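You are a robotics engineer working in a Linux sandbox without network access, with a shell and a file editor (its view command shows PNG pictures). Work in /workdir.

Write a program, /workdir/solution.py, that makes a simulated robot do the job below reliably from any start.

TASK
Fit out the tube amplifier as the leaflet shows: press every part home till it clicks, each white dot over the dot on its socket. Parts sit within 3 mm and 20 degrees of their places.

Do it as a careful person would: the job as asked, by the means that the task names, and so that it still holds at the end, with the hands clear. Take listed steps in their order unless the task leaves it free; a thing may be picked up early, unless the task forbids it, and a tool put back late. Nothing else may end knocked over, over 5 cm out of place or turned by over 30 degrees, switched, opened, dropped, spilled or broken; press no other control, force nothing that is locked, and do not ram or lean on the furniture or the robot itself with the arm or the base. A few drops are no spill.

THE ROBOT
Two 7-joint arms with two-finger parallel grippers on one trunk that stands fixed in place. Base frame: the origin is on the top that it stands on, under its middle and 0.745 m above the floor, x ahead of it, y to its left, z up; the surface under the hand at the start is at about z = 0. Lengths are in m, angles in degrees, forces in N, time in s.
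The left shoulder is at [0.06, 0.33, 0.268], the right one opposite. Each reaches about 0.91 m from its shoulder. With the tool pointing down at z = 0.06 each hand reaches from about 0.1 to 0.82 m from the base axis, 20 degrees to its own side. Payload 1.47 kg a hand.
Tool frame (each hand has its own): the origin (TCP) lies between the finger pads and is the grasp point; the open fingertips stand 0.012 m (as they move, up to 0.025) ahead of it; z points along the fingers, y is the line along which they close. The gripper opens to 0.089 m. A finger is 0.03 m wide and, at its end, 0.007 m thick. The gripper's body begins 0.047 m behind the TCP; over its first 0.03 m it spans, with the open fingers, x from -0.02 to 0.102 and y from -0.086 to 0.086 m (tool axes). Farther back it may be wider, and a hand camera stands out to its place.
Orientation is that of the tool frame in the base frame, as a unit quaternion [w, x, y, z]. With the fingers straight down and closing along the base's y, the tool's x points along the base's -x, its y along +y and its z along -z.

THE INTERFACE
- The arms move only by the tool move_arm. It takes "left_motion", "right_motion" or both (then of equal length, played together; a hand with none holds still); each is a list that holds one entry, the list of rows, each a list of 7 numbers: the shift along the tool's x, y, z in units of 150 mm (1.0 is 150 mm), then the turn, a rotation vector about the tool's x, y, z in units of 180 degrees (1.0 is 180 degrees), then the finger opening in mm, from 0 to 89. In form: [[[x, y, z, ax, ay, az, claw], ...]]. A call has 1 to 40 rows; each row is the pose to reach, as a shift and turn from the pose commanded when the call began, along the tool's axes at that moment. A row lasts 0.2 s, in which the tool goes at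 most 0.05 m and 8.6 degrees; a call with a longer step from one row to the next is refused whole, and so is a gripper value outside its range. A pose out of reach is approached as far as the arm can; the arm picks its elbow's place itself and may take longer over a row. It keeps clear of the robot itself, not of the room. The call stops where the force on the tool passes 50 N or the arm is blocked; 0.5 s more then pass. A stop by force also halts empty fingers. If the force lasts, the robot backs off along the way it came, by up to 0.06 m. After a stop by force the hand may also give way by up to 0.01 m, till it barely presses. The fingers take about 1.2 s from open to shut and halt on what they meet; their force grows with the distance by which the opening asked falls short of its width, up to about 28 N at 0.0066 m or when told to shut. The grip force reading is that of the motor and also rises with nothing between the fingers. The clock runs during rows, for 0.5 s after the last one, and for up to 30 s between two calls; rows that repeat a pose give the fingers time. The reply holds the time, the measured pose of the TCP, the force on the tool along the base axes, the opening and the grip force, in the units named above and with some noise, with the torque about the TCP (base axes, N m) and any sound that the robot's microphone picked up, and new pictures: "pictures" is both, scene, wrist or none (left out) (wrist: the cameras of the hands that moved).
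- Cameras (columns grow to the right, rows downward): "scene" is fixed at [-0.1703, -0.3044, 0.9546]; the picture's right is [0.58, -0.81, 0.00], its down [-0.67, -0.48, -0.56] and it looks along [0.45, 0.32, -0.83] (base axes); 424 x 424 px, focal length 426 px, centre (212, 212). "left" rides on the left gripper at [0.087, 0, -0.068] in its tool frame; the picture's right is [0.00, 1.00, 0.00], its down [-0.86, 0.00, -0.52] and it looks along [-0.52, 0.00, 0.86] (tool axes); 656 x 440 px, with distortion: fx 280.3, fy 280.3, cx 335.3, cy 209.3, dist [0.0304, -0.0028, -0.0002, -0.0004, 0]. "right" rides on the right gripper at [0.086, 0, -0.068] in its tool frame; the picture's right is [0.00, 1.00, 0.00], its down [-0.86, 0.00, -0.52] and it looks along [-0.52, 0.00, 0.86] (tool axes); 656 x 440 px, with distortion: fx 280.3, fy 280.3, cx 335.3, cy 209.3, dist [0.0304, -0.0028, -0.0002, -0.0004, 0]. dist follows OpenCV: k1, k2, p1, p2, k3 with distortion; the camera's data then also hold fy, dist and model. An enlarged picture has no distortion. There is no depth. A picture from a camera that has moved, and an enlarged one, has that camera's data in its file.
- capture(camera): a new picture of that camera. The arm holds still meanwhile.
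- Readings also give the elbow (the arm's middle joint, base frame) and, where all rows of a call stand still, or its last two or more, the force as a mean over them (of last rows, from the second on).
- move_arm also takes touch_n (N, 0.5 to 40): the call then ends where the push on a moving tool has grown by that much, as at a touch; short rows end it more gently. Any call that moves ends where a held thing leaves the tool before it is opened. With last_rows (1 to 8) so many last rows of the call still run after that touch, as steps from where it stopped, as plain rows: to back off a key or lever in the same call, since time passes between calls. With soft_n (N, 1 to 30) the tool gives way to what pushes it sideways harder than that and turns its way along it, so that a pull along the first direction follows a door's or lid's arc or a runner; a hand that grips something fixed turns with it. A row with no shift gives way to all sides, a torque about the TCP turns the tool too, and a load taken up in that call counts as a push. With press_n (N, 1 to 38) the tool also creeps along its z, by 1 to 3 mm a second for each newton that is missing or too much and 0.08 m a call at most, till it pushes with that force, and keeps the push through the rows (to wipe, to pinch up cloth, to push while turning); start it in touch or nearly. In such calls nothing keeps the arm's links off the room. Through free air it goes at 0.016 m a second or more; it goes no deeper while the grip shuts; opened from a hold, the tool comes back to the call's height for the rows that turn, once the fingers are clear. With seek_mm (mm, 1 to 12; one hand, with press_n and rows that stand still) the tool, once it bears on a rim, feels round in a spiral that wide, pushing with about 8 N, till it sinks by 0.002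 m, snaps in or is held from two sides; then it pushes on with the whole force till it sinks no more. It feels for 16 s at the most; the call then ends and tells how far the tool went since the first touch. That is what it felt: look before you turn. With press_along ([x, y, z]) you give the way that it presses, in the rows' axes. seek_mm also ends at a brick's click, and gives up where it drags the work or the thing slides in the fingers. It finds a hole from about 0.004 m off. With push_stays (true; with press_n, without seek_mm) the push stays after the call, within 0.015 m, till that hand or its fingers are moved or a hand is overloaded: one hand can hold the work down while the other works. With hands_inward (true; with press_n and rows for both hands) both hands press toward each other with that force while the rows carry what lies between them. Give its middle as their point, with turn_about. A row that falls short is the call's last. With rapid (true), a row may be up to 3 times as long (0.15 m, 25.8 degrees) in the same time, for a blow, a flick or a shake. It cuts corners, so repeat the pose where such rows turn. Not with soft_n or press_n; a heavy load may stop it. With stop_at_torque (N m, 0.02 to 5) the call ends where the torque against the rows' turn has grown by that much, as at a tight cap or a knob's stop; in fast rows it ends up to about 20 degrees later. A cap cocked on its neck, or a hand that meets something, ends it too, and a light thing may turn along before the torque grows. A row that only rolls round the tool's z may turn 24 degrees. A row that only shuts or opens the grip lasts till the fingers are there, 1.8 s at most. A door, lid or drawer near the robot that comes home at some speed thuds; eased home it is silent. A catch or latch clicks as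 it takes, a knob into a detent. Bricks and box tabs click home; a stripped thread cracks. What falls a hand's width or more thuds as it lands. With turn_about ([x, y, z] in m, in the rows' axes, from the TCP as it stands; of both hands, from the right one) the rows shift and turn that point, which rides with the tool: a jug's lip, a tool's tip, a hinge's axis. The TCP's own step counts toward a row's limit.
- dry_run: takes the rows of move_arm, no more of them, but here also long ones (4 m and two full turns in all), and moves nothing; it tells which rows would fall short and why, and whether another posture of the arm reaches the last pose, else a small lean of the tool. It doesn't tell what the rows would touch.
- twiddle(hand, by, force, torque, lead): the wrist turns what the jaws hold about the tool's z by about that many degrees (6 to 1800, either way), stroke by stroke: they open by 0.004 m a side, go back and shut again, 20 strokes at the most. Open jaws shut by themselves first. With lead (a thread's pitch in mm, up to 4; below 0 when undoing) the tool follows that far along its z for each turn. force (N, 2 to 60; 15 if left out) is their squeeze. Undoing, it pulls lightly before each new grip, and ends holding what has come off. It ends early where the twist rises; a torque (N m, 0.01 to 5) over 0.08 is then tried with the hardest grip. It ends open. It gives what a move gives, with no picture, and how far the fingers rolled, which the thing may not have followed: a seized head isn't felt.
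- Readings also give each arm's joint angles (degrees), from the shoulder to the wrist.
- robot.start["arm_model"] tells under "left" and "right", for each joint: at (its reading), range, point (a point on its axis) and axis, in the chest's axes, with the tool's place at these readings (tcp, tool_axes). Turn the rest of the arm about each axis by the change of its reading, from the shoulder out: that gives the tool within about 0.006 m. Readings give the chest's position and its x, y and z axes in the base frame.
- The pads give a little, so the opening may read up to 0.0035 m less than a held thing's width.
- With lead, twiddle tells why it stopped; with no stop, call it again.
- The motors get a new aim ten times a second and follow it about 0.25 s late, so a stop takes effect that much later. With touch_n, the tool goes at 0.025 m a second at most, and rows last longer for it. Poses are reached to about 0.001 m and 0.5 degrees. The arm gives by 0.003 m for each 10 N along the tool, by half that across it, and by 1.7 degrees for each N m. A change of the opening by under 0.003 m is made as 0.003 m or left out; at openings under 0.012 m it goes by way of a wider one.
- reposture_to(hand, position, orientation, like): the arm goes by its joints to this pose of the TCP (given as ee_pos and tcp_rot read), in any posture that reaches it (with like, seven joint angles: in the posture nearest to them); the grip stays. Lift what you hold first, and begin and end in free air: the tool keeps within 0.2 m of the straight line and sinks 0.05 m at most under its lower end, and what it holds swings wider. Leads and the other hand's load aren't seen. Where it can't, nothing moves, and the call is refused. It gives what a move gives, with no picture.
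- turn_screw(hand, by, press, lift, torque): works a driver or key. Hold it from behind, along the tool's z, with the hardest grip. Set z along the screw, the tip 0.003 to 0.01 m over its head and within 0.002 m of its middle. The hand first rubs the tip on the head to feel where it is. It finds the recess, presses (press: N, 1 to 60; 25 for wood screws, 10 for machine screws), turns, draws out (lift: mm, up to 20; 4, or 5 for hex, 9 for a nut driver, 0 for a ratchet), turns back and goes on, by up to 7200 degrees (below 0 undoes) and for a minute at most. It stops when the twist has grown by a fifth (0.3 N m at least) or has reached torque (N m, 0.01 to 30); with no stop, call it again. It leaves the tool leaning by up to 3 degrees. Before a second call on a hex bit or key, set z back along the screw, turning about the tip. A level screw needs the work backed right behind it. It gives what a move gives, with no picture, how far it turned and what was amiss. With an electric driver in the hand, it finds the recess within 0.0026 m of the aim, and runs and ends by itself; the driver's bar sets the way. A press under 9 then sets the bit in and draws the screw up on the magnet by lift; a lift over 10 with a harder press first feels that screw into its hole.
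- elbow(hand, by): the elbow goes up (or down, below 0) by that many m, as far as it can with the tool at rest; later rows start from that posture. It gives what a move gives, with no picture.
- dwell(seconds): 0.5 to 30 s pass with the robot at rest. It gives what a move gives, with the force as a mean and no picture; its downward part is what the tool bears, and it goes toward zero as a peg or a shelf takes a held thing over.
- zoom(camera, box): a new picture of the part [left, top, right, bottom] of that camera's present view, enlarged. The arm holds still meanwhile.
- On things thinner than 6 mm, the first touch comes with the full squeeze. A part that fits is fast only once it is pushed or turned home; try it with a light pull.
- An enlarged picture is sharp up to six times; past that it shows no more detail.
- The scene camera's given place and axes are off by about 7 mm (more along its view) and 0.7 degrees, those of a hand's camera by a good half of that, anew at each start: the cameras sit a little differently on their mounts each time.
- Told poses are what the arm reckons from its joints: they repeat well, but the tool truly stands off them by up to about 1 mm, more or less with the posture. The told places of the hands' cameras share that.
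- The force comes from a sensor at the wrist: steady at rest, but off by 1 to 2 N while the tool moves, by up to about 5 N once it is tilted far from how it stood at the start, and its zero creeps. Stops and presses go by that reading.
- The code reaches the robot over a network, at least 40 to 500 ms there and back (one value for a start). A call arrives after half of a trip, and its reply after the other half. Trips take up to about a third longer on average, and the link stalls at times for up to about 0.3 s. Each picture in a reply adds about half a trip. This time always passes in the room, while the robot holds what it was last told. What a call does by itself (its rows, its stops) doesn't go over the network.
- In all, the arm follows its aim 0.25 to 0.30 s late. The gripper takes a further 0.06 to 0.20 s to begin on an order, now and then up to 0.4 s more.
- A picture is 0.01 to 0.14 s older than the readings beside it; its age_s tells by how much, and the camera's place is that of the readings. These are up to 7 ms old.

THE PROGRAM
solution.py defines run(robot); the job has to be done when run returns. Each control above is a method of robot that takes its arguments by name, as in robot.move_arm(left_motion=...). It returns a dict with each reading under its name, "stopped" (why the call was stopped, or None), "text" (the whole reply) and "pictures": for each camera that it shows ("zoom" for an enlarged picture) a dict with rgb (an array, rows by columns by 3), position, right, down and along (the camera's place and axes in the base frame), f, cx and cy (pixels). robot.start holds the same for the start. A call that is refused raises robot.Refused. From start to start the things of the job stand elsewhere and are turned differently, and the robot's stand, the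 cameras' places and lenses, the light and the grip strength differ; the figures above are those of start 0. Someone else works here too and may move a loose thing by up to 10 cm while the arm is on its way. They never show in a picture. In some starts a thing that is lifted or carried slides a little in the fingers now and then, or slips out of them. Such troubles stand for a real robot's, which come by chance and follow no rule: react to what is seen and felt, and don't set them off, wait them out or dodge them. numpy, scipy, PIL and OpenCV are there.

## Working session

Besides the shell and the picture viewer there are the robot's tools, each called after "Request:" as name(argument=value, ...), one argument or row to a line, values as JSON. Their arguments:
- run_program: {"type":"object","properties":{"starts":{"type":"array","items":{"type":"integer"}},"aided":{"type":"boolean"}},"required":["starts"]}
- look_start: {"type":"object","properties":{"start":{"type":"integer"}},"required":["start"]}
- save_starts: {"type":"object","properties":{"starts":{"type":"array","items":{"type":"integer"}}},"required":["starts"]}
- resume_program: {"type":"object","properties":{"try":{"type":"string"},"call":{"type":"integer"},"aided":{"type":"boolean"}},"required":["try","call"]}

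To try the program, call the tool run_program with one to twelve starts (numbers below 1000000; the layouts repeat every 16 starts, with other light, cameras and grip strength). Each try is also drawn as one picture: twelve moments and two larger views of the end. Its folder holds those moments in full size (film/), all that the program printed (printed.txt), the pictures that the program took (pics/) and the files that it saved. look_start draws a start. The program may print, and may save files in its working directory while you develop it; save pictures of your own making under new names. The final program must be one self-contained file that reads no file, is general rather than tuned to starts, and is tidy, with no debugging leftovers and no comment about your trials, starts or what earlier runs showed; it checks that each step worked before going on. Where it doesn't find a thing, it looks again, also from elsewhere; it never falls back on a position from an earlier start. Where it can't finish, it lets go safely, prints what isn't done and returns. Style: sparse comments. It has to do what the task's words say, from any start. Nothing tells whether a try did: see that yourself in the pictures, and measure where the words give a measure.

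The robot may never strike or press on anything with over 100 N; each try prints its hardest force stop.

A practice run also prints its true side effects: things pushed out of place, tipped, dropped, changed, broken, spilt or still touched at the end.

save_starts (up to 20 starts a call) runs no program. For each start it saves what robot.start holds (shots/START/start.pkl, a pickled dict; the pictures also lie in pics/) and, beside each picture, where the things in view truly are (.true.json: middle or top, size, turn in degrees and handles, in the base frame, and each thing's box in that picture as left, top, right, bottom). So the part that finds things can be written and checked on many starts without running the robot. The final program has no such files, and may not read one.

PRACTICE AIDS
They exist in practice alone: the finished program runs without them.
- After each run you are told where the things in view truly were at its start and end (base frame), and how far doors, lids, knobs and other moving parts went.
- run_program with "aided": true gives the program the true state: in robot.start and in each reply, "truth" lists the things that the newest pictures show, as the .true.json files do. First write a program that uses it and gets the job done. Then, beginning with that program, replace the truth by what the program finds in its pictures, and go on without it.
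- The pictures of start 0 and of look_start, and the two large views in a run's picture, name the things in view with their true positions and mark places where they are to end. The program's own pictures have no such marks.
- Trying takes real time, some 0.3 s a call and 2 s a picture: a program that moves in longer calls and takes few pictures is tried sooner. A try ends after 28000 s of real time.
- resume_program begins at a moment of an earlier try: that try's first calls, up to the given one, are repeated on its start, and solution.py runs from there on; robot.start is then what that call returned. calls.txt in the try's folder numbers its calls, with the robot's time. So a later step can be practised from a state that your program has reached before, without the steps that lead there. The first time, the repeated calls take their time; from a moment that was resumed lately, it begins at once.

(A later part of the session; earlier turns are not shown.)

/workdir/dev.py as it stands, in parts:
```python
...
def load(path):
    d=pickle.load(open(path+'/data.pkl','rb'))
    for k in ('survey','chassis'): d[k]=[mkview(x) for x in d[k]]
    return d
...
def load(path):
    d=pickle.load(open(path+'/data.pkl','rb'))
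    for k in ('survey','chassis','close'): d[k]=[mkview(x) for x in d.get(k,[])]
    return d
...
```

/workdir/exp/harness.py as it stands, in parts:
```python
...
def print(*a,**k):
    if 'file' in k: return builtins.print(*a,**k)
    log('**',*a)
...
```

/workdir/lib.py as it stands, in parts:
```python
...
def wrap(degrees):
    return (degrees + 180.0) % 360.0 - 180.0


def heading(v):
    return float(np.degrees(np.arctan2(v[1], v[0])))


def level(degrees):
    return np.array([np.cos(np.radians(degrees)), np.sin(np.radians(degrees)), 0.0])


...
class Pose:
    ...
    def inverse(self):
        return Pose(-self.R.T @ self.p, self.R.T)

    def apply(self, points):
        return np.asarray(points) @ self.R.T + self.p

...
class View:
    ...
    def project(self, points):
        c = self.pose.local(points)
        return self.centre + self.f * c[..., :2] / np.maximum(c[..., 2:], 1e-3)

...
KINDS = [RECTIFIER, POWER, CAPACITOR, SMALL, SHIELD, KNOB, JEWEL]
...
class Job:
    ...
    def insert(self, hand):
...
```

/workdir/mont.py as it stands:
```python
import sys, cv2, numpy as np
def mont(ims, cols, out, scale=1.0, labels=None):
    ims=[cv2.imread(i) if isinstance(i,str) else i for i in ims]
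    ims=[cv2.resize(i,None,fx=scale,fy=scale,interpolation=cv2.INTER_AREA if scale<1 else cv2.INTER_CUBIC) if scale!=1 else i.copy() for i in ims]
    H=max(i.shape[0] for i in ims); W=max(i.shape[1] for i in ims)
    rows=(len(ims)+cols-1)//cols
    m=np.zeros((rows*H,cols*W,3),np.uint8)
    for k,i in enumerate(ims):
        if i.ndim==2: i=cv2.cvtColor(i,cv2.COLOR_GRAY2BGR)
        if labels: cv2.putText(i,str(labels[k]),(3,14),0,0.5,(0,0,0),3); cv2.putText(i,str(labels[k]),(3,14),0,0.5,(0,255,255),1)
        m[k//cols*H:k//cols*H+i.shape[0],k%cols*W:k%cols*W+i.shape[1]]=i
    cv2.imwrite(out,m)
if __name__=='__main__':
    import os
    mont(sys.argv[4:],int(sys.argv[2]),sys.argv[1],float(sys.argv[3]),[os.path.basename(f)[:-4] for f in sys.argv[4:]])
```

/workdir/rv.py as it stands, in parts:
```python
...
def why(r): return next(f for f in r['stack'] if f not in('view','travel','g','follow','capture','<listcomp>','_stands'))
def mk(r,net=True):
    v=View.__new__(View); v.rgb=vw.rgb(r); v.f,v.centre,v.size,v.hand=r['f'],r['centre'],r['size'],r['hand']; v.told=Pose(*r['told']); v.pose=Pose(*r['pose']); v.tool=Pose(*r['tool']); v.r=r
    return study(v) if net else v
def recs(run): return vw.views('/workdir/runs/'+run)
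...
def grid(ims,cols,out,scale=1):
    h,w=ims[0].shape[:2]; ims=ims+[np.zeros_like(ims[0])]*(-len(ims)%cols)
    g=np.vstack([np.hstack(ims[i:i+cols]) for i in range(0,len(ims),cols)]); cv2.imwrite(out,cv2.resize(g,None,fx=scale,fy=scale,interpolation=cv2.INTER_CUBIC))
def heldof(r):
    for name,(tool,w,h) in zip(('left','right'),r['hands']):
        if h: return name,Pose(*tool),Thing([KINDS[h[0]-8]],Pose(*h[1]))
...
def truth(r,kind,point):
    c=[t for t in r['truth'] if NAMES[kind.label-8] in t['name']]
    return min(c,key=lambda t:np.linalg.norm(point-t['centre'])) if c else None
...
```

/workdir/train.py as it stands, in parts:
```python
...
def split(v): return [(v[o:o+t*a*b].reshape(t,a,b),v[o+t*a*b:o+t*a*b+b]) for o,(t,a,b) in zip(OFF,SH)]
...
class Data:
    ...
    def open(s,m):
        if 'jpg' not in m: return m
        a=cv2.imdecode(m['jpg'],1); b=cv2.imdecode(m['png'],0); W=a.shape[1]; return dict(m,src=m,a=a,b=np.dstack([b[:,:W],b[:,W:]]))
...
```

Request:
run_program(
  starts=[136,131,132,137,129,130,143,128,134,139,140,135],
  aided=true,
)

```text
start 136: the program ran to its end; ended at 1814 s after 1313 calls; force stops 0; side effects: none; picture: runs/034_start136/film.png
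truly, at the start (base frame, m): tube amplifier chassis middle [0.206, -0.033, 0.059], turned 180.0 degrees; black power tube middle [0.224, 0.184, 0.026], turned 52.0 degrees; black power tube middle [0.369, 0.317, 0.037], turned -96.0 degrees; black power tube middle [0.224, 0.09, 0.016], turned -92.0 degrees; black power tube middle [0.366, 0.157, 0.06], turned -98.0 degrees; brown rectifier tube middle [0.18, 0.268, 0.029], turned -89.0 degrees; blue capacitor middle [0.228, 0.375, 0.027], turned -109.0 degrees; blue capacitor middle [0.387, 0.065, 0.017], turned -99.0 degrees; small radio tube middle [0.34, -0.351, 0.021], turned -1.0 degrees; tube shield middle [0.416, -0.465, 0.024], turned 108.0 degrees; small radio tube middle [0.273, -0.159, 0.011], turned -56.0 degrees; tube shield middle [0.185, -0.173, 0.014], turned -32.0 degrees; small radio tube middle [0.253, -0.341, 0.02], turned -23.0 degrees; tube shield middle [0.249, -0.455, 0.024], turned -114.0 degrees; amplifier knob middle [0.178, -0.291, 0.019], turned -113.0 degrees; amplifier knob middle [0.18, -0.345, 0.019], turned -177.0 degrees
truly, at the end (base frame, m): tube amplifier chassis middle [0.206, -0.033, 0.059], turned 180.0 degrees; black power tube middle [0.314, -0.042, 0.094], turned 177.0 degrees; black power tube middle [0.15, -0.041, 0.094], turned 178.0 degrees; black power tube middle [0.262, -0.042, 0.094], turned 178.0 degrees; black power tube middle [0.098, -0.041, 0.094], turned -177.0 degrees; brown rectifier tube middle [0.206, -0.041, 0.099], turned 178.0 degrees; blue capacitor middle [0.097, 0.011, 0.082], turned -178.0 degrees; blue capacitor middle [0.316, 0.01, 0.082], turned 174.0 degrees; tube shield middle [0.206, 0.007, 0.077], turned 164.0 degrees; small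 radio tube middle [0.206, 0.007, 0.077], turned -179.0 degrees; tube shield middle [0.151, 0.007, 0.077], turned 134.0 degrees; small radio tube middle [0.151, 0.007, 0.077], turned -174.0 degrees; tube shield middle [0.261, 0.006, 0.077], turned 154.0 degrees; amplifier knob middle [0.152, 0.049, 0.057], turned 57.0 degrees; pilot lamp jewel middle [0.097, 0.052, 0.057], turned 130.0 degrees; second tube amplifier parts board middle [0.288, -0.354, 0.011], turned -90.0 degrees
cpu 120 t 1814 MB 219 clicked xxxxxxxxxxxxxxxxx

start 131: the program ran to its end; ended at 1974 s after 1396 calls; force stops 0; side effects: none; picture: runs/034_start131/film.png
truly, at the start (base frame, m): tube amplifier chassis middle [0.309, 0.107, 0.059], turned 8.0 degrees; black power tube middle [0.457, 0.534, 0.025], turned 142.0 degrees; black power tube middle [0.469, 0.44, 0.025], turned 144.0 degrees; black power tube middle [0.42, 0.372, 0.06], turned -60.0 degrees; black power tube middle [0.416, 0.304, 0.037], turned -86.0 degrees; brown rectifier tube middle [0.287, 0.419, 0.029], turned -29.0 degrees; blue capacitor middle [0.377, 0.433, 0.027], turned 174.0 degrees; blue capacitor middle [0.293, 0.289, 0.027], turned 56.0 degrees; small radio tube middle [0.319, -0.316, 0.021], turned 69.0 degrees; tube shield middle [0.396, -0.062, 0.019], turned -149.0 degrees; small radio tube middle [0.484, -0.145, 0.017], turned 39.0 degrees; tube shield middle [0.299, -0.213, 0.024], turned -67.0 degrees; small radio tube middle [0.317, -0.272, 0.021], turned 128.0 degrees; tube shield middle [0.364, -0.25, 0.024], turned 172.0 degrees; amplifier knob middle [0.176, -0.189, 0.009], turned -145.0 degrees; amplifier knob middle [0.216, -0.072, 0.012], turned 0.0 degrees
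truly, at the end (base frame, m): tube amplifier chassis middle [0.309, 0.107, 0.059], turned 8.0 degrees; black power tube middle [0.415, 0.131, 0.094], turned 9.0 degrees; black power tube middle [0.253, 0.107, 0.094], turned 10.0 degrees; black power tube middle [0.201, 0.1, 0.094], turned 12.0 degrees; black power tube middle [0.364, 0.123, 0.094], turned 10.0 degrees; brown rectifier tube middle [0.308, 0.115, 0.099], turned 9.0 degrees; blue capacitor middle [0.425, 0.079, 0.082], turned 9.0 degrees; blue capacitor middle [0.208, 0.047, 0.082], turned 7.0 degrees; tube shield middle [0.37, 0.076, 0.077], turned 94.0 degrees; tube shield middle [0.315, 0.068, 0.077], turned 143.0 degrees; tube shield middle [0.261, 0.06, 0.077], turned 85.0 degrees; amplifier knob middle [0.321, 0.026, 0.057], turned 176.0 degrees; amplifier knob middle [0.376, 0.034, 0.057], turned -20.0 degrees; amplifier knob middle [0.267, 0.018, 0.057], turned 162.0 degrees; pilot lamp jewel middle [0.431, 0.039, 0.057], turned -117.0 degrees; first tube amplifier parts board middle [0.335, 0.405, 0.011], turned -90.0 degrees
cpu 91 t 1974 MB 234 clicked xxxxxxxxxxxxxxxxx

start 132: the program ran to its end; ended at 2701 s after 1793 calls; force stops 0; side effects: ta knob1 is still touched; picture: runs/034_start132/film.png
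truly, at the start (base frame, m): tube amplifier chassis middle [0.21, 0.125, 0.059], turned -174.0 degrees; black power tube middle [0.411, 0.505, 0.026], turned -177.0 degrees; black power tube middle [0.365, 0.433, 0.06], turned -117.0 degrees; black power tube middle [0.502, 0.42, 0.016], turned -168.0 degrees; black power tube middle [0.36, 0.301, 0.06], turned -98.0 degrees; brown rectifier tube middle [0.231, 0.431, 0.029], turned -159.0 degrees; blue capacitor middle [0.306, 0.632, 0.017], turned -101.0 degrees; blue capacitor middle [0.224, 0.332, 0.027], turned 164.0 degrees; small radio tube middle [0.419, -0.138, 0.02], turned -180.0 degrees; tube shield middle [0.244, -0.179, 0.024], turned -162.0 degrees; small radio tube middle [0.292, 0.01, 0.01], turned 95.0 degrees; tube shield middle [0.321, -0.302, 0.024], turned -38.0 degrees; small radio tube middle [0.31, -0.204, 0.02], turned 167.0 degrees; tube shield middle [0.249, -0.333, 0.024], turned 22.0 degrees; amplifier knob middle [0.128, -0.11, 0.012], turned 109.0 degrees; amplifier knob middle [0.175, -0.205, 0.019], turned 177.0 degrees
truly, at the end (base frame, m): tube amplifier chassis middle [0.21, 0.125, 0.059], turned -174.0 degrees; black power tube middle [0.267, 0.123, 0.094], turned -173.0 degrees; black power tube middle [0.318, 0.129, 0.094], turned -171.0 degrees; black power tube middle [0.104, 0.105, 0.094], turned -179.0 degrees; black power tube middle [0.155, 0.111, 0.094], turned -170.0 degrees; brown rectifier tube middle [0.211, 0.117, 0.099], turned -172.0 degrees; blue capacitor middle [0.315, 0.181, 0.082], turned -174.0 degrees; blue capacitor middle [0.096, 0.157, 0.082], turned -174.0 degrees; tube shield middle [0.206, 0.165, 0.077], turned 141.0 degrees; tube shield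 middle [0.151, 0.159, 0.077], turned -56.0 degrees; tube shield middle [0.26, 0.171, 0.077], turned 171.0 degrees; amplifier knob middle [0.203, 0.208, 0.072], turned 152.0 degrees; amplifier knob middle [0.175, -0.205, 0.019], turned 177.0 degrees; amplifier knob middle [0.101, -0.215, 0.009], turned -97.0 degrees; pilot lamp jewel middle [0.15, 0.478, 0.019], turned 31.0 degrees; first tube amplifier parts board middle [0.279, 0.403, 0.011], turned -92.0 degrees
cpu 139 t 2700 MB 217 clicked xxxxxxxxxxxxx....

start 137: the program ran to its end; ended at 2250 s after 1582 calls; force stops 1, the hardest at 50 N; side effects: none; picture: runs/034_start137/film.png
truly, at the start (base frame, m): tube amplifier chassis middle [0.315, 0.15, 0.059], turned -90.0 degrees; black power tube middle [0.399, 0.699, 0.016], turned 62.0 degrees; black power tube middle [0.561, 0.637, 0.016], turned -150.0 degrees; black power tube middle [0.58, 0.547, 0.016], turned 35.0 degrees; black power tube middle [0.448, 0.28, 0.015], turned -133.0 degrees; brown rectifier tube middle [0.274, 0.489, 0.029], turned -60.0 degrees; blue capacitor middle [0.38, 0.372, 0.027], turned 20.0 degrees; small radio tube middle [0.457, -0.063, 0.021], turned 174.0 degrees; tube shield middle [0.467, -0.161, 0.024], turned -19.0 degrees; small radio tube middle [0.512, -0.294, 0.011], turned 149.0 degrees; tube shield middle [0.371, -0.143, 0.024], turned -145.0 degrees; small radio tube middle [0.389, -0.274, 0.02], turned -154.0 degrees; tube shield middle [0.366, -0.215, 0.024], turned -122.0 degrees; amplifier knob middle [0.192, -0.013, 0.012], turned 9.0 degrees; amplifier knob middle [0.277, -0.123, 0.019], turned 120.0 degrees; amplifier knob middle [0.262, -0.191, 0.019], turned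 13.0 degrees
truly, at the end (base frame, m): tube amplifier chassis middle [0.315, 0.15, 0.059], turned -90.0 degrees; black power tube middle [0.323, 0.042, 0.094], turned -87.0 degrees; black power tube middle [0.323, 0.206, 0.094], turned -86.0 degrees; black power tube middle [0.323, 0.094, 0.094], turned -84.0 degrees; black power tube middle [0.323, 0.258, 0.094], turned -86.0 degrees; brown rectifier tube middle [0.323, 0.15, 0.099], turned -84.0 degrees; blue capacitor middle [0.271, 0.04, 0.083], turned -87.0 degrees; blue capacitor middle [0.271, 0.26, 0.082], turned -87.0 degrees; tube shield middle [0.275, 0.15, 0.077], turned 93.0 degrees; tube shield middle [0.275, 0.205, 0.077], turned 146.0 degrees; tube shield middle [0.275, 0.095, 0.077], turned -115.0 degrees; amplifier knob middle [0.222, 0.194, 0.057], turned -146.0 degrees; amplifier knob middle [0.233, 0.15, 0.057], turned 52.0 degrees; amplifier knob middle [0.233, 0.095, 0.057], turned -87.0 degrees; pilot lamp jewel middle [0.23, 0.04, 0.057], turned 25.0 degrees; first tube amplifier parts board middle [0.335, 0.455, 0.011], turned -90.0 degrees
cpu 91 t 2250 MB 212 clicked xxxxxxxxxxxxxxxox

start 129: the program ran to its end; ended at 1969 s after 1368 calls; force stops 0; side effects: none; picture: runs/034_start129/film.png
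truly, at the start (base frame, m): tube amplifier chassis middle [0.282, 0.137, 0.059], turned -91.0 degrees; black power tube middle [0.577, 0.525, 0.016], turned -179.0 degrees; black power tube middle [0.42, 0.488, 0.06], turned -115.0 degrees; black power tube middle [0.417, 0.38, 0.037], turned 90.0 degrees; black power tube middle [0.501, 0.392, 0.017], turned -23.0 degrees; brown rectifier tube middle [0.295, 0.356, 0.029], turned 11.0 degrees; blue capacitor middle [0.335, 0.535, 0.048], turned -68.0 degrees; blue capacitor middle [0.289, 0.521, 0.026], turned 20.0 degrees; small radio tube middle [0.306, -0.19, 0.021], turned -176.0 degrees; tube shield middle [0.569, -0.201, 0.014], turned 179.0 degrees; small radio tube middle [0.459, -0.003, 0.011], turned -1.0 degrees; tube shield middle [0.347, -0.109, 0.024], turned -55.0 degrees; small radio tube middle [0.39, -0.118, 0.021], turned 180.0 degrees; tube shield middle [0.344, -0.26, 0.024], turned -56.0 degrees; amplifier knob middle [0.227, -0.135, 0.019], turned -179.0 degrees; amplifier knob middle [0.276, -0.126, 0.019], turned 169.0 degrees
truly, at the end (base frame, m): tube amplifier chassis middle [0.282, 0.137, 0.059], turned -91.0 degrees; black power tube middle [0.29, 0.193, 0.094], turned -86.0 degrees; black power tube middle [0.291, 0.245, 0.094], turned -88.0 degrees; black power tube middle [0.289, 0.081, 0.094], turned -89.0 degrees; black power tube middle [0.288, 0.029, 0.094], turned -87.0 degrees; brown rectifier tube middle [0.29, 0.137, 0.099], turned -85.0 degrees; blue capacitor middle [0.236, 0.027, 0.082], turned -85.0 degrees; blue capacitor middle [0.239, 0.247, 0.082], turned -85.0 degrees; tube shield middle [0.241, 0.082, 0.077], turned 103.0 degrees; tube shield middle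 [0.242, 0.137, 0.077], turned 87.0 degrees; tube shield middle [0.242, 0.192, 0.077], turned 94.0 degrees; amplifier knob middle [0.199, 0.083, 0.057], turned 80.0 degrees; amplifier knob middle [0.2, 0.193, 0.057], turned -50.0 degrees; amplifier knob middle [0.2, 0.138, 0.057], turned 24.0 degrees; pilot lamp jewel middle [0.195, 0.028, 0.057], turned 42.0 degrees; first tube amplifier parts board middle [0.335, 0.455, 0.011], turned -90.0 degrees
cpu 96 t 1969 MB 239 clicked xxxxxxxxxxxxxxxxx

start 130: the program ran to its end; ended at 2277 s after 1553 calls; force stops 0; side effects: none; picture: runs/034_start130/film.png
truly, at the start (base frame, m): tube amplifier chassis middle [0.315, -0.05, 0.059], turned -90.0 degrees; black power tube middle [0.416, 0.376, 0.06], turned -80.0 degrees; black power tube middle [0.414, 0.257, 0.036], turned 95.0 degrees; black power tube middle [0.322, 0.148, 0.026], turned 90.0 degrees; black power tube middle [0.28, 0.224, 0.026], turned -167.0 degrees; brown rectifier tube middle [0.524, 0.283, 0.019], turned -18.0 degrees; blue capacitor middle [0.549, 0.186, 0.017], turned 141.0 degrees; blue capacitor middle [0.267, 0.344, 0.027], turned 118.0 degrees; small radio tube middle [0.456, -0.297, 0.02], turned -151.0 degrees; tube shield middle [0.289, -0.229, 0.024], turned 108.0 degrees; small radio tube middle [0.422, -0.23, 0.02], turned -127.0 degrees; tube shield middle [0.293, -0.304, 0.024], turned 98.0 degrees; small radio tube middle [0.466, -0.247, 0.02], turned 33.0 degrees; tube shield middle [0.335, -0.356, 0.024], turned 104.0 degrees; amplifier knob middle [0.198, -0.245, 0.019], turned -147.0 degrees; amplifier knob middle [0.229, -0.317, 0.019], turned -21.0 degrees
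truly, at the end (base frame, m): tube amplifier chassis middle [0.315, -0.05, 0.059], turned -90.0 degrees; black power tube middle [0.323, 0.058, 0.094], turned -100.0 degrees; black power tube middle [0.323, -0.158, 0.094], turned -99.0 degrees; black power tube middle [0.323, -0.106, 0.094], turned -95.0 degrees; black power tube middle [0.323, 0.006, 0.095], turned 15.0 degrees; brown rectifier tube middle [0.323, -0.05, 0.099], turned -98.0 degrees; blue capacitor middle [0.271, 0.06, 0.082], turned -97.0 degrees; blue capacitor middle [0.271, -0.16, 0.082], turned -94.0 degrees; tube shield middle [0.275, -0.05, 0.077], turned 35.0 degrees; tube shield middle [0.275, -0.105, 0.077], turned -145.0 degrees; tube shield middle [0.275, 0.005, 0.077], turned 25.0 degrees; amplifier knob middle [0.233, -0.05, 0.057], turned 29.0 degrees; amplifier knob middle [0.233, 0.005, 0.057], turned 112.0 degrees; amplifier knob middle [0.233, -0.105, 0.057], turned -69.0 degrees; pilot lamp jewel middle [0.23, -0.16, 0.057], turned -13.0 degrees; second tube amplifier parts board middle [0.335, -0.355, 0.011], turned -90.0 degrees
cpu 122 t 2277 MB 235 clicked xxxxxxxxxxxxxxxxx

start 143: the program ran to its end; ended at 2080 s after 1375 calls; force stops 0; side effects: none; picture: runs/034_start143/film.png
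truly, at the start (base frame, m): tube amplifier chassis middle [0.254, -0.048, 0.059], turned -156.0 degrees; black power tube middle [0.564, 0.234, 0.016], turned -10.0 degrees; black power tube middle [0.379, 0.238, 0.025], turned -3.0 degrees; black power tube middle [0.567, 0.36, 0.016], turned -136.0 degrees; black power tube middle [0.281, 0.274, 0.025], turned -22.0 degrees; blue capacitor middle [0.274, 0.366, 0.026], turned 168.0 degrees; blue capacitor middle [0.276, 0.209, 0.026], turned -78.0 degrees; small radio tube middle [0.336, -0.32, 0.021], turned -95.0 degrees; tube shield middle [0.307, -0.262, 0.024], turned -62.0 degrees; small radio tube middle [0.468, -0.408, 0.02], turned -179.0 degrees; tube shield middle [0.541, -0.293, 0.014], turned -171.0 degrees; small radio tube middle [0.378, -0.193, 0.011], turned -82.0 degrees; tube shield middle [0.363, -0.448, 0.024], turned -176.0 degrees; amplifier knob middle [0.255, -0.325, 0.019], turned 66.0 degrees; amplifier knob middle [0.183, -0.284, 0.013], turned 116.0 degrees; pilot lamp jewel middle [0.158, 0.194, 0.009], turned 112.0 degrees
truly, at the end (base frame, m): tube amplifier chassis middle [0.254, -0.048, 0.059], turned -156.0 degrees; black power tube middle [0.308, -0.032, 0.094], turned -162.0 degrees; black power tube middle [0.206, -0.079, 0.094], turned -156.0 degrees; black power tube middle [0.356, -0.011, 0.094], turned -157.0 degrees; black power tube middle [0.159, -0.1, 0.094], turned -158.0 degrees; brown rectifier tube middle [0.257, -0.055, 0.099], turned -164.0 degrees; blue capacitor middle [0.136, -0.054, 0.082], turned -158.0 degrees; blue capacitor middle [0.336, 0.037, 0.082], turned -157.0 degrees; tube shield middle [0.237, -0.012, 0.077], turned -161.0 degrees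; tube shield middle [0.287, 0.011, 0.077], turned -74.0 degrees; tube shield middle [0.187, -0.034, 0.077], turned 80.0 degrees; amplifier knob middle [0.27, 0.049, 0.057], turned -150.0 degrees; amplifier knob middle [0.22, 0.027, 0.057], turned -88.0 degrees; amplifier knob middle [0.17, 0.004, 0.057], turned -58.0 degrees; pilot lamp jewel middle [0.119, -0.016, 0.057], turned 16.0 degrees; second tube amplifier parts board middle [0.335, -0.355, 0.011], turned -90.0 degrees
cpu 98 t 2080 MB 224 clicked xxxxxxxxxxxxxxxxx

start 128: the program ran to its end; ended at 2703 s after 1675 calls; force stops 0; side effects: ta knob3 is still touched; picture: runs/034_start128/film.png
truly, at the start (base frame, m): tube amplifier chassis middle [0.297, 0.159, 0.059], turned 177.0 degrees; black power tube middle [0.42, 0.554, 0.06], turned -82.0 degrees; black power tube middle [0.37, 0.578, 0.024], turned 15.0 degrees; black power tube middle [0.42, 0.422, 0.06], turned -60.0 degrees; black power tube middle [0.263, 0.341, 0.026], turned -132.0 degrees; brown rectifier tube middle [0.266, 0.47, 0.029], turned 137.0 degrees; blue capacitor middle [0.276, 0.557, 0.026], turned 54.0 degrees; blue capacitor middle [0.36, 0.291, 0.016], turned -73.0 degrees; small radio tube middle [0.347, -0.285, 0.02], turned -171.0 degrees; tube shield middle [0.331, -0.05, 0.024], turned -7.0 degrees; small radio tube middle [0.367, -0.119, 0.021], turned 121.0 degrees; tube shield middle [0.464, -0.132, 0.024], turned 8.0 degrees; small radio tube middle [0.285, -0.13, 0.021], turned 150.0 degrees; tube shield middle [0.572, -0.269, 0.014], turned 2.0 degrees; amplifier knob middle [0.22, -0.156, 0.019], turned -129.0 degrees; amplifier knob middle [0.271, -0.028, 0.019], turned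 -24.0 degrees
truly, at the end (base frame, m): tube amplifier chassis middle [0.297, 0.159, 0.059], turned 177.0 degrees; black power tube middle [0.404, 0.145, 0.094], turned -178.0 degrees; black power tube middle [0.241, 0.155, 0.094], turned -177.0 degrees; black power tube middle [0.353, 0.148, 0.094], turned -174.0 degrees; black power tube middle [0.189, 0.158, 0.094], turned 178.0 degrees; brown rectifier tube middle [0.297, 0.152, 0.099], turned -178.0 degrees; blue capacitor middle [0.41, 0.197, 0.082], turned 180.0 degrees; blue capacitor middle [0.19, 0.21, 0.082], turned -175.0 degrees; small radio tube middle [0.354, 0.196, 0.077], turned -128.0 degrees; tube shield middle [0.32, -0.08, 0.042], turned -135.0 degrees; small radio tube middle [0.245, 0.203, 0.077], turned -122.0 degrees; tube shield middle [0.354, 0.196, 0.077], turned 176.0 degrees; small radio tube middle [0.3, 0.199, 0.077], turned -127.0 degrees; tube shield middle [0.245, 0.203, 0.077], turned 136.0 degrees; amplifier knob middle [0.357, 0.238, 0.057], turned -2.0 degrees; amplifier knob middle [0.302, 0.241, 0.057], turned -175.0 degrees
cpu 197 t 2702 MB 463 clicked xxxxxxxxxx.xxx.x.

start 134: the program ran to its end; ended at 1980 s after 1452 calls; force stops 0; side effects: none; picture: runs/034_start134/film.png
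truly, at the start (base frame, m): tube amplifier chassis middle [0.283, 0.053, 0.059], turned -92.0 degrees; black power tube middle [0.367, 0.46, 0.06], turned -85.0 degrees; black power tube middle [0.556, 0.287, 0.016], turned -15.0 degrees; black power tube middle [0.318, 0.294, 0.058], turned -47.0 degrees; black power tube middle [0.459, 0.17, 0.016], turned -88.0 degrees; brown rectifier tube middle [0.493, 0.427, 0.019], turned 155.0 degrees; blue capacitor middle [0.281, 0.445, 0.048], turned -71.0 degrees; blue capacitor middle [0.509, 0.316, 0.016], turned -42.0 degrees; small radio tube middle [0.36, -0.112, 0.017], turned 54.0 degrees; tube shield middle [0.46, -0.222, 0.024], turned -5.0 degrees; small radio tube middle [0.49, -0.31, 0.015], turned -45.0 degrees; tube shield middle [0.378, -0.278, 0.024], turned 12.0 degrees; small radio tube middle [0.469, -0.154, 0.02], turned 80.0 degrees; tube shield middle [0.31, -0.31, 0.024], turned -4.0 degrees; amplifier knob middle [0.237, -0.141, 0.019], turned 31.0 degrees; amplifier knob middle [0.162, -0.256, 0.009], turned -44.0 degrees
truly, at the end (base frame, m): tube amplifier chassis middle [0.283, 0.053, 0.059], turned -92.0 degrees; black power tube middle [0.288, -0.055, 0.094], turned -99.0 degrees; black power tube middle [0.292, 0.109, 0.094], turned -97.0 degrees; black power tube middle [0.294, 0.161, 0.094], turned -104.0 degrees; black power tube middle [0.289, -0.003, 0.094], turned -97.0 degrees; brown rectifier tube middle [0.291, 0.053, 0.099], turned -95.0 degrees; blue capacitor middle [0.242, 0.164, 0.082], turned -100.0 degrees; blue capacitor middle [0.236, -0.056, 0.082], turned -96.0 degrees; tube shield middle [0.243, 0.054, 0.077], turned 98.0 degrees; tube shield middle [0.244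, 0.109, 0.077], turned 111.0 degrees; tube shield middle [0.241, -0.001, 0.077], turned 63.0 degrees; amplifier knob middle [0.201, 0.055, 0.057], turned -58.0 degrees; amplifier knob middle [0.202, 0.11, 0.057], turned 72.0 degrees; amplifier knob middle [0.199, 0.0, 0.057], turned -127.0 degrees; pilot lamp jewel middle [0.195, -0.055, 0.057], turned -159.0 degrees; first tube amplifier parts board middle [0.277, 0.365, 0.011], turned -93.0 degrees
cpu 92 t 1980 MB 244 clicked xxxxxxxxxxxxxxxxx

start 139: the program ran to its end; ended at 2055 s after 1425 calls; force stops 0; side effects: none; picture: runs/034_start139/film.png
truly, at the start (base frame, m): tube amplifier chassis middle [0.236, 0.108, 0.059], turned 2.0 degrees; black power tube middle [0.244, 0.365, 0.025], turned 2.0 degrees; black power tube middle [0.228, 0.455, 0.026], turned 152.0 degrees; black power tube middle [0.37, 0.372, 0.06], turned -60.0 degrees; black power tube middle [0.414, 0.237, 0.015], turned -45.0 degrees; brown rectifier tube middle [0.488, 0.489, 0.019], turned 136.0 degrees; blue capacitor middle [0.328, 0.5, 0.027], turned -2.0 degrees; blue capacitor middle [0.324, 0.404, 0.026], turned -179.0 degrees; small radio tube middle [0.407, -0.25, 0.02], turned -11.0 degrees; tube shield middle [0.297, -0.221, 0.024], turned -1.0 degrees; small radio tube middle [0.327, -0.28, 0.02], turned 149.0 degrees; tube shield middle [0.334, -0.066, 0.024], turned -6.0 degrees; small radio tube middle [0.451, -0.163, 0.01], turned 4.0 degrees; tube shield middle [0.226, -0.176, 0.024], turned -167.0 degrees; amplifier knob middle [0.172, -0.176, 0.019], turned 37.0 degrees; amplifier knob middle [0.164, -0.088, 0.019], turned -102.0 degrees
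truly, at the end (base frame, m): tube amplifier chassis middle [0.236, 0.108, 0.059], turned 2.0 degrees; black power tube middle [0.128, 0.112, 0.094], turned -6.0 degrees; black power tube middle [0.292, 0.118, 0.094], turned -7.0 degrees; black power tube middle [0.344, 0.12, 0.095], turned -24.0 degrees; black power tube middle [0.18, 0.114, 0.094], turned -6.0 degrees; brown rectifier tube middle [0.236, 0.116, 0.099], turned -10.0 degrees; blue capacitor middle [0.128, 0.06, 0.082], turned -12.0 degrees; blue capacitor middle [0.348, 0.068, 0.082], turned -9.0 degrees; small radio tube middle [0.293, 0.07, 0.077], turned 158.0 degrees; tube shield middle [0.238, 0.068, 0.077], turned -137.0 degrees; tube shield middle [0.293, 0.07, 0.077], turned -153.0 degrees; tube shield middle [0.183, 0.066, 0.077], turned -168.0 degrees; amplifier knob middle [0.294, 0.028, 0.057], turned 156.0 degrees; amplifier knob middle [0.184, 0.024, 0.057], turned -137.0 degrees; amplifier knob middle [0.239, 0.026, 0.057], turned 126.0 degrees; pilot lamp jewel middle [0.349, 0.027, 0.057], turned 135.0 degrees
cpu 92 t 2055 MB 224 clicked xxxxxxxxxxxxxxxxx

start 140: the program ran to its end; ended at 2487 s after 1399 calls; force stops 0; side effects: none; picture: runs/034_start140/film.png
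truly, at the start (base frame, m): tube amplifier chassis middle [0.265, 0.1, 0.059], turned -90.0 degrees; black power tube middle [0.482, 0.474, 0.016], turned 132.0 degrees; black power tube middle [0.515, 0.412, 0.016], turned 177.0 degrees; black power tube middle [0.243, 0.273, 0.026], turned 10.0 degrees; black power tube middle [0.428, 0.237, 0.016], turned -22.0 degrees; brown rectifier tube middle [0.187, 0.39, 0.029], turned -86.0 degrees; blue capacitor middle [0.23, 0.452, 0.026], turned -169.0 degrees; blue capacitor middle [0.352, 0.358, 0.038], turned -98.0 degrees; small radio tube middle [0.397, -0.325, 0.02], turned 142.0 degrees; tube shield middle [0.242, -0.13, 0.024], turned 154.0 degrees; small radio tube middle [0.249, -0.074, 0.02], turned -134.0 degrees; tube shield middle [0.333, -0.071, 0.024], turned 20.0 degrees; small radio tube middle [0.237, -0.202, 0.021], turned -96.0 degrees; tube shield middle [0.314, -0.118, 0.024], turned 73.0 degrees; amplifier knob middle [0.12, -0.137, 0.009], turned -5.0 degrees; amplifier knob middle [0.193, -0.078, 0.019], turned 75.0 degrees
truly, at the end (base frame, m): tube amplifier chassis middle [0.265, 0.1, 0.059], turned -90.0 degrees; black power tube middle [0.273, -0.008, 0.094], turned -87.0 degrees; black power tube middle [0.273, 0.208, 0.094], turned -88.0 degrees; black power tube middle [0.273, 0.156, 0.094], turned -94.0 degrees; black power tube middle [0.273, 0.044, 0.094], turned -86.0 degrees; brown rectifier tube middle [0.273, 0.1, 0.099], turned -93.0 degrees; blue capacitor middle [0.221, 0.21, 0.082], turned -91.0 degrees; blue capacitor middle [0.22, -0.01, 0.082], turned -91.0 degrees; tube shield middle [0.225, 0.155, 0.077], turned -89.0 degrees; tube shield middle [0.225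, 0.1, 0.077], turned 85.0 degrees; tube shield middle [0.225, 0.045, 0.077], turned -166.0 degrees; amplifier knob middle [0.183, 0.045, 0.057], turned -6.0 degrees; amplifier knob middle [0.183, 0.1, 0.057], turned 145.0 degrees; amplifier knob middle [0.183, 0.155, 0.057], turned 81.0 degrees; pilot lamp jewel middle [0.128, 0.418, 0.009], turned -50.0 degrees; first tube amplifier parts board middle [0.285, 0.405, 0.011], turned -90.0 degrees
cpu 145 t 2486 MB 302 clicked xxxxxxxxxxxxxxxx.

start 135: the program ran to its end; ended at 2704 s after 1449 calls; force stops 0; side effects: ta knob2 is still touched; picture: runs/034_start135/film.png
truly, at the start (base frame, m): tube amplifier chassis middle [0.238, 0.006, 0.059], turned -90.0 degrees; black power tube middle [0.528, 0.298, 0.016], turned -1.0 degrees; black power tube middle [0.245, 0.348, 0.026], turned -5.0 degrees; black power tube middle [0.33, 0.238, 0.026], turned -6.0 degrees; black power tube middle [0.222, 0.42, 0.026], turned 111.0 degrees; brown rectifier tube middle [0.362, 0.519, 0.019], turned -124.0 degrees; blue capacitor middle [0.439, 0.393, 0.024], turned 1.0 degrees; blue capacitor middle [0.269, 0.178, 0.027], turned 92.0 degrees; small radio tube middle [0.294, -0.162, 0.017], turned 122.0 degrees; tube shield middle [0.474, -0.306, 0.014], turned -11.0 degrees; small radio tube middle [0.349, -0.158, 0.016], turned 49.0 degrees; tube shield middle [0.439, -0.414, 0.021], turned -1.0 degrees; small radio tube middle [0.251, -0.282, 0.02], turned -169.0 degrees; tube shield middle [0.281, -0.341, 0.024], turned -177.0 degrees; amplifier knob middle [0.22, -0.226, 0.019], turned 139.0 degrees; amplifier knob middle [0.174, -0.233, 0.019], turned -72.0 degrees
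truly, at the end (base frame, m): tube amplifier chassis middle [0.238, 0.005, 0.059], turned -90.0 degrees; black power tube middle [0.245, 0.062, 0.094], turned -98.0 degrees; black power tube middle [0.245, 0.114, 0.094], turned -89.0 degrees; black power tube middle [0.246, -0.05, 0.094], turned -94.0 degrees; black power tube middle [0.247, -0.102, 0.094], turned -94.0 degrees; brown rectifier tube middle [0.246, 0.006, 0.099], turned -92.0 degrees; blue capacitor middle [0.194, -0.105, 0.083], turned -92.0 degrees; blue capacitor middle [0.193, 0.115, 0.082], turned -96.0 degrees; small radio tube middle [0.197, 0.06, 0.077], turned -136.0 degrees; tube shield middle [0.198, -0.05, 0.077], turned -79.0 degrees; small radio tube middle [0.198, -0.05, 0.077], turned 31.0 degrees; tube shield middle [0.197, 0.06, 0.077], turned 62.0 degrees; small radio tube middle [0.198, 0.005, 0.077], turned -85.0 degrees; tube shield middle [0.198, 0.005, 0.077], turned -179.0 degrees; amplifier knob middle [0.423, 0.135, 0.009], turned 133.0 degrees; amplifier knob middle [0.157, 0.005, 0.188], turned -101.0 degrees
cpu 192 t 2703 MB 212 clicked xxxxxxxxxxxxx....
```

```bash
cd /workdir; tail -1 tmp/net7.log; for d in runs/034_start*; do echo "== $d"; grep -h '\*\*' $d/log.txt | sed 's/.*Setback: //' | sort | uniq -c | sort -rn | awk '{$1=$1};1' | tr '\n' ';' | cut -c1-900; echo; echo "   surveys $(grep -c '] survey' $d/log.txt) thumbs $(grep -c '] thumb' $d/log.txt) holds $(grep -c '] holds' $d/log.txt) pops $(grep -c pop $d/log.txt) mend $(grep -c mend $d/log.txt) coax $(grep -c coax $d/log.txt) setdown $(grep -c set_down $d/log.txt)"; done
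```

```text
29000 [0.7452 0.1675 0.1504 0.1212] 5201
== runs/034_start128
7 no loose shield is in sight;5 the shield meets something over its socket;1 the shield sits askew in the fingers;1 the shield is not where it was;1 the shield does not show clearly in the fingers;1 the capacitor sits askew in the fingers;1 try: r=f(self,*a,**k);

   surveys 8 thumbs 2 holds 0 pops 0 mend 0 coax 0 setdown 3
== runs/034_start129
1 the small tube is not where it was;1 the power tube slipped out of the fingers;1 the power tube sits askew in the fingers;1 the pilot jewel meets something over its socket;1 no loose small tube is in sight;

   surveys 3 thumbs 4 holds 0 pops 1 mend 1 coax 0 setdown 3
== runs/034_start130
2 the shield sits askew in the fingers;2 the shield is not where it was;1 the power tube is not where it was;1 the fingers met something beside the shield;1 the capacitor is not where it was;1 the capacitor has moved;1 no loose shield is in sight;1 no loose capacitor is in sight;1 a part has come loose at the shield;

   surveys 3 thumbs 7 holds 1 pops 1 mend 1 coax 0 setdown 2
== runs/034_start131
1 the power tube is not where it was;1 the power tube does not show clearly in the fingers;1 the capacitor slipped out of the fingers;1 no loose pilot jewel is in sight;

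   surveys 3 thumbs 3 holds 0 pops 1 mend 0 coax 0 setdown 6
== runs/034_start132
4 the power tube does not go into its socket;3 the fingers met something beside the small tube;3 the capacitor meets something over its socket;2 try: r=f(self,*a,**k);1 the rectifier tube sits askew in the fingers;1 the knob does not go into its socket;1 the fingers did not close on the knob as they should;1 the chassis or a board is not where it was;1 the capacitor slipped out of the fingers;1 the capacitor does not go into its socket;1 return self.arrive(self.robot.move_arm(**{self.name + "_motion": [rows]}, **options), goal);

   surveys 3 thumbs 3 holds 0 pops 0 mend 0 coax 0 setdown 5
== runs/034_start134
4 the power tube does not go into its socket;1 the small tube has moved;1 the shield meets something over its socket;1 the power tube meets something over its socket;1 the capacitor sits askew in the fingers;

   surveys 1 thumbs 5 holds 0 pops 1 mend 0 coax 0 setdown 4
== runs/034_start135
10 the fingers met something beside the small tube;2 the power tube does not go into its socket;2 the fingers met something beside the capacitor;1 the right hand stopped short;1 the right hand has no clear way to its goal;1 the left hand stopped short;1 the knob slipped out of the fingers;1 the capacitor is not where it was;1 try: r=f(self,*a,**k);

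   surveys 2 thumbs 3 holds 0 pops 0 mend 0 coax 0 setdown 3
== runs/034_start136
1 the right hand stopped short;1 the right hand has no clear way to its goal;1 the fingers met something beside the small tube;1 the fingers met something beside the knob;1 the capacitor sits askew in the fingers;

   surveys 1 thumbs 4 holds 0 pops 0 mend 0 coax 2 setdown 3
== runs/034_start137
2 the fingers did not close on the knob as they should;1 the knob meets something over its socket;1 the knob does not go into its socket;1 the knob did not click;1 the fingers met something beside the knob;1 no loose pilot jewel is in sight;

   surveys 2 thumbs 6 holds 1 pops 1 mend 0 coax 0 setdown 4
== runs/034_start139
4 the fingers met something beside the small tube;2 the shield meets something over its socket;1 the shield sits askew in the fingers;1 the shield has moved;1 the left hand has no clear way to its goal;1 the dot of the rectifier tube does not show;

   surveys 1 thumbs 5 holds 1 pops 1 mend 1 coax 0 setdown 3
== runs/034_start140
6 no loose pilot jewel is in sight;5 there is no room to grip the pilot jewel;1 the small tube sits askew in the fingers;1 the power tube sits askew in the fingers;1 the power tube is not where it was;1 the fingers met something beside the power tube;

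   surveys 7 thumbs 3 holds 0 pops 0 mend 0 coax 0 setdown 2
== runs/034_start143
2 the small tube does not show clearly in the fingers;2 the fingers met something beside the knob;1 the pilot jewel meets something over its socket;1 the knob slipped out of the fingers;1 no loose pilot jewel is in sight;

   surveys 3 thumbs 4 holds 0 pops 0 mend 0 coax 0 setdown 3
```

```bash
cd /workdir; for d in runs/034_start*; do echo -n "${d#runs/034_start}: "; grep -h -A2 '   dot' $d/log.txt | awk '/ dot /{c=$NF} /held true-est/{e=$(NF-1)-$NF; while(e>180)e-=360; while(e<-180)e+=360; printf "%d(%d) ",e,c}'; echo; done; cat rv.py
```

```text
128: -2(51) -11(108) 4(62) -11(97) 8(56) -14(18) 28(97) 
129: -15(87) 10(128) 17(84) 15(108) 16(70) 19(116) -3(109) 
130: -25(95) -13(95) -27(69) -21(77) 101(16) 15(106) -2(89) 
131: -8(54) -18(106) -8(142) -18(108) 18(130) -15(39) 15(95) 
132: -18(84) -4(112) 2(104) -2(154) 20(29) -17(125) -11(125) -14(130) -25(41) 6(117) -14(124) 19(126) -19(101) -14(129) -19(105) -20(102) 15(141) -15(50) -15(93) 
134: -10(78) -11(111) 5(91) -26(66) -25(62) -22(100) -27(62) -25(86) -25(108) -17(88) 2(130) 17(109) 
135: 3(71) 10(21) -9(60) -3(106) -20(66) -19(47) -25(57) -11(90) -12(94) 
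136: -18(144) -7(114) -21(119) -10(100) 15(159) -7(93) -5(118) 
137: -6(102) 21(121) 24(113) -16(133) 24(114) 2(165) -13(64) 
139: 132(2) -11(25) -20(55) -27(72) -13(138) -4(80) -27(57) -17(80) 
140: 15(99) -7(128) 0(115) 23(110) 8(97) 12(58) 8(97) 
143: -17(127) -11(85) -24(59) -21(89) 4(146) -18(61) -8(85) 
"""offline helpers for views.pkl of harness runs"""
from lib import *
import lib, vw, pickle, sys
from mont import mont
np.set_printoptions(precision=1,suppress=True,linewidth=170)
NAMES=['rectifier','power','capacitor','radio','shield','knob','jewel']
FIX=[CHASSIS,TUBE_BOARD,SMALL_BOARD,LEAFLET]
def why(r): return next(f for f in r['stack'] if f not in('view','travel','g','follow','capture','<listcomp>','_stands'))
def mk(r,net=True):
    v=View.__new__(View); v.rgb=vw.rgb(r); v.f,v.centre,v.size,v.hand=r['f'],r['centre'],r['size'],r['hand']; v.told=Pose(*r['told']); v.pose=Pose(*r['pose']); v.tool=Pose(*r['tool']); v.r=r
    return study(v) if net else v
def recs(run): return vw.views('/workdir/runs/'+run)
PAL=np.array([[0,0,0],[90,140,200],[40,80,140],[110,110,110],[60,60,60],[230,230,230],[0,160,0],[200,0,200],[0,100,255],[0,0,255],[255,100,0],[255,255,0],[150,255,150],[0,255,255],[255,150,255]],np.uint8)
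def labs(v): return cv2.resize(PAL[v.odds[...,:-1].argmax(-1)],tuple(v.size.tolist()),interpolation=cv2.INTER_NEAREST)
def draw(v,things,label=False,col=(0,255,0)):
    im=labs(v) if label else np.ascontiguousarray(v.rgb[...,::-1])
    for t in things:
        for s in t.shapes:
            if s.label==ROOM or v.pose.local(t.pose.apply(s.corners))[:,2].min()<.02: continue
            try: pts=outline(s.meshes,t.pose,v,2)[0]
            except Exception: continue
            for u in v.project(t.pose.apply(pts)): im[int(round(u[1])),int(round(u[0]))]=col
    return im
def crop(im,u,w,h):
    x,y=int(np.clip(u[0]-w/2,0,im.shape[1]-w)),int(np.clip(u[1]-h/2,0,im.shape[0]-h)); return im[y:y+h,x:x+w]
def grid(ims,cols,out,scale=1):
    h,w=ims[0].shape[:2]; ims=ims+[np.zeros_like(ims[0])]*(-len(ims)%cols)
    g=np.vstack([np.hstack(ims[i:i+cols]) for i in range(0,len(ims),cols)]); cv2.imwrite(out,cv2.resize(g,None,fx=scale,fy=scale,interpolation=cv2.INTER_CUBIC))
def heldof(r):
    for name,(tool,w,h) in zip(('left','right'),r['hands']):
        if h: return name,Pose(*tool),Thing([KINDS[h[0]-8]],Pose(*h[1]))
def fixtures(r): return [Thing(FIX[k],Pose(*P)) for k,P in r['fixtures']]
def loose(r): return [Thing([KINDS[l-8]],Pose(*P)) for l,P in r['loose']]
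def truth(r,kind,point):
    c=[t for t in r['truth'] if NAMES[kind.label-8] in t['name']]
    return min(c,key=lambda t:np.linalg.norm(point-t['centre'])) if c else None
def jobof(r,start=0):
    class Rb: Refused=KeyboardInterrupt
    rb=Rb(); rb.start=pickle.load(open(f'/workdir/shots/{start%16}/start.pkl','rb')); J=Job(rb); B=J.bench; B.fixtures=fixtures(r); B.loose=loose(r)
    for s,d in zip(B.seats,r['done']): s.filled=d
    for h,(tool,w,held) in zip(J.hands,r['hands']):
        h.tool=h.aim=Pose(*tool); h.width=w; q=h.chain.solve(h.tool); h.q=h.q if q is None else q
        if held: h.held=Thing([KINDS[held[0]-8]],Pose(*held[1]))
    return J
```

```bash
cd /workdir; for d in runs/034_start*; do echo -n "${d#runs/034_start}: "; awk '/ dot /{c=$NF;f=1} / seat /{h=substr($4,1,1)} /hover true-est/&&f{e=$(NF-1)-$NF; while(e>180)e-=360; while(e<-180)e+=360; printf "%s%d(%d) ",h,e,c; f=0}' $d/log.txt; echo; done; grep -n -B3 -A22 ' dot .* 16$' runs/034_start130/log.txt | cut -c1-200 | head -60
```

```text
128: r6(51) l7(108) l9(62) r7(97) r2(56) r3(18) r9(97) 
129: r6(87) l3(128) l5(84) r4(108) r2(70) l5(116) r6(109) 
130: r-7(95) l-9(95) r-9(69) r-5(77) l105(16) r-4(106) r-15(89) 
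131: r1(54) r1(106) r2(142) r2(108) l5(130) r2(39) r-1(95) 
132: r2(84) l3(112) l4(104) r1(154) r0(29) r2(125) r3(125) r3(130) r-5(41) r2(117) r4(126) r-1(101) r3(129) r0(105) r1(93) 
134: r-4(78) l-8(111) l-13(91) r-9(66) r-7(62) r-5(100) r-9(62) r-7(86) r-6(108) l-6(88) l-9(130) r-5(109) 
135: r-3(71) r0(21) r-7(60) r-9(106) r-4(66) r-4(47) r1(57) r-3(90) r-6(94) 
136: r-2(144) r3(114) r-3(119) l-2(100) r-2(159) l-6(93) r2(118) 
137: r6(102) r3(121) r6(113) r3(133) r5(114) r3(165) r3(64) 
139: r-12(25) l-25(55) r-9(72) r-8(138) r-8(80) r-10(57) r-10(80) 
140: r-3(99) r2(128) r2(115) r4(110) l-5(97) r0(58) r-1(97) 
143: r-9(127) r-1(85) r-6(59) r-1(89) l-3(146) r-2(61) r-1(85) 
100-[320 487s]     before true-est [-1.  -0.6 -0.6] tilt 46 45 yaw -24.0 0
101-[321 488s]     width 29.6 force [-0.3  1.   0.1]
102-[337 510s]     refind [-0.4  0.5 -0.8 -0.7 -0.1 -0.8] 0.73 312
103:[337 510s]     dot -138 16
104-[337 510s]     held foot [-0.2  0.5 83.9] tilt [-0.2 -0.3] 0.73
105-[337 510s]     held true-est [-0.3 -0.8 -0.6] tilt 45 45 yaw 172.0 71
106-[337 510s] insert left
107-[346 524s]     seat left (-0.056, 0.008) try 1 tool x 48 chassis -90 lean 0.4
108-[346 524s]     hover true-est [-0.6 -0.4 -1. ] tilt 0 0 yaw 15.0 -90
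109-[364 543s]     bear 55.0:-0 52.6:0 51.1:0/2 49.2:0/3 48.7:4 48.7:6/2 48.4:8/2 48.4:12 47.4:14 47.4:16 47.4:22 47.3:24 47.3:26 47.3:30 47.3:33 46.6:35
110-[365 544s]     pushed power tube None clicks 0 F [ 1.  -0.9  1. ] off base [ 0.5 -0.6] tool [-0.1  0.8] z 0.6
111-[365 544s]     home true-est [ 1.  -1.3  0.5] tilt 0 0 yaw 15.0 -90
112-[369 549s]     caught True
113-[371 552s] thumb ('power tube', (-0.056, 0.008))
114-[395 577s]     bear 50.6:0 48.4:0 47.1:1 47.0:4 46.9:7 46.9:10 46.7:13 45.8:14 45.8:18 45.8:21 45.8:24 45.8:27 45.8:31 45.8:33 45.8:36 45.8:40 45.8:42 45.7:44 45.7:49
115-[397 579s]     home true-est [ 1.  -1.3  0.5] tilt 0 0 yaw 15.0 -90
116-[397 579s] holds ('power tube', (-0.056, 0.008))
117-[402 588s]     grip left crown cost 0.0 lean 0 w 29.6 open 44 F [0.2 0.5 0.4]
118-[402 588s]     before true-est [ 1.  -1.3  0.5] tilt 0 0 yaw 15.0 -90
119-[403 589s]     width 29.6 force [0.1 0.7 0.8]
120-[406 593s] fetch capacitor
121-[413 604s] take left [266. 345.  26.] 
122-[419 614s]     grip left waist cost 0.4 lean 12 w 32.0 open 48 F [0.  0.7 0.5]
123-[419 614s]     before true-est [ 1.1 -1.   0.8] tilt 90 90 yaw 118.0 -62
124-[420 616s]     width 32.4 force [-0.2  0.8  0.9]
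125-[421 618s] pass_over left
```

```bash
cd /workdir; export OMP_NUM_THREADS=1; cat > tmp/dots.py <<'E'
"""collect inspections of dotted parts with the true bearing (from the hover truth)"""
import sys,glob; sys.path.insert(0,'/workdir')
from rv import *
out=[]
for d in sorted(glob.glob('/workdir/runs/'+sys.argv[1])):
    run=d.split('/')[-1]; R=list(recs(run)); i=0
    while i<len(R):
        if why(R[i])=='inspect' and heldof(R[i]) and heldof(R[i])[2].kind.dot:
            j=i
            while j<len(R) and why(R[j])=='inspect' and j<i+6: j+=1
            k=j
            while k<len(R) and why(R[k])=='take_aim': k+=1
            if k<len(R) and why(R[k])=='_push0' and j-i==6:
                name,tool,held=heldof(R[k]); P=tool@held.pose; t=truth(R[k],held.kind,P.apply(Z*held.kind.length/2))
                if t:
                    err=wrap(t['yaw']-wrap(heading(P.R[:,0])+90))
                    views=[]
                    for r in R[i:j]:
                        T=heldof(r)[1]; p=T.inverse()@Pose(*r['pose']); views.append(dict(jpg=r['jpg'],f=r['f'],centre=r['centre'],size=r['size'],hand=r['hand'],pose=(p.p,p.R),told=r['told'],tool=r['tool'],wt=(T.p,T.R)))
                    out.append(dict(run=run,n=R[i]['n'],kind=held.kind.label,pose=(held.pose.p,held.pose.R),err=err,views=views,hand=name))
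            i=j
        else: i+=1
pickle.dump(out,open('/workdir/tmp/dots.pkl','wb')); print(len(out))
E
python3 tmp/dots.py '034_*'; cat > tmp/dotv.py <<'E'
import sys; sys.path.insert(0,'/workdir')
from rv import *
D=pickle.load(open('/workdir/tmp/dots.pkl','rb')); ims=[]
pick=[d for d in D if (d['run'][-3:],round(d['err'])) in (('130',105),('139',-25),('134',-13),('128',9),('130',-15),('137',6))][:6]
for d in pick:
    kind=KINDS[d['kind']-8]; P=Pose(*d['pose'])
    for r in d['views']:
        v=mk(r,False); im=np.ascontiguousarray(v.rgb[...,::-1]); c=v.project(P.apply(Z*kind.dot))
        s=2; x,y=int(c[0]-70),int(c[1]-40); cr=cv2.resize(im[y:y+80,x:x+140],None,fx=s,fy=s,interpolation=cv2.INTER_CUBIC)
        for b,col in ((0,(0,0,255)),(d['err'],(0,255,0))):
            p=P.apply(.0155*level(b)+Z*kind.dot)
            if (P.R@level(b))@(v.pose.p-p)>0:
                u=(v.project(p)-[x,y]+.5)*s-.5; cv2.line(cr,(int(u[0]),int(u[1])-32),(int(u[0]),int(u[1])-18),col,1)
        ims.append(cr)
    print(d['run'],d['n'],d['err'])
grid(ims,6,'/workdir/tmp/o.png')
E
python3 tmp/dotv.py
```

```text
99
034_start128 178 9.405204432340838
034_start128 456 8.544416144026457
034_start130 327 105.01921448001508
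034_start130 626 -15.48273993020689
034_start134 174 -12.914595731584768
034_start137 67 5.8439806970620225
```

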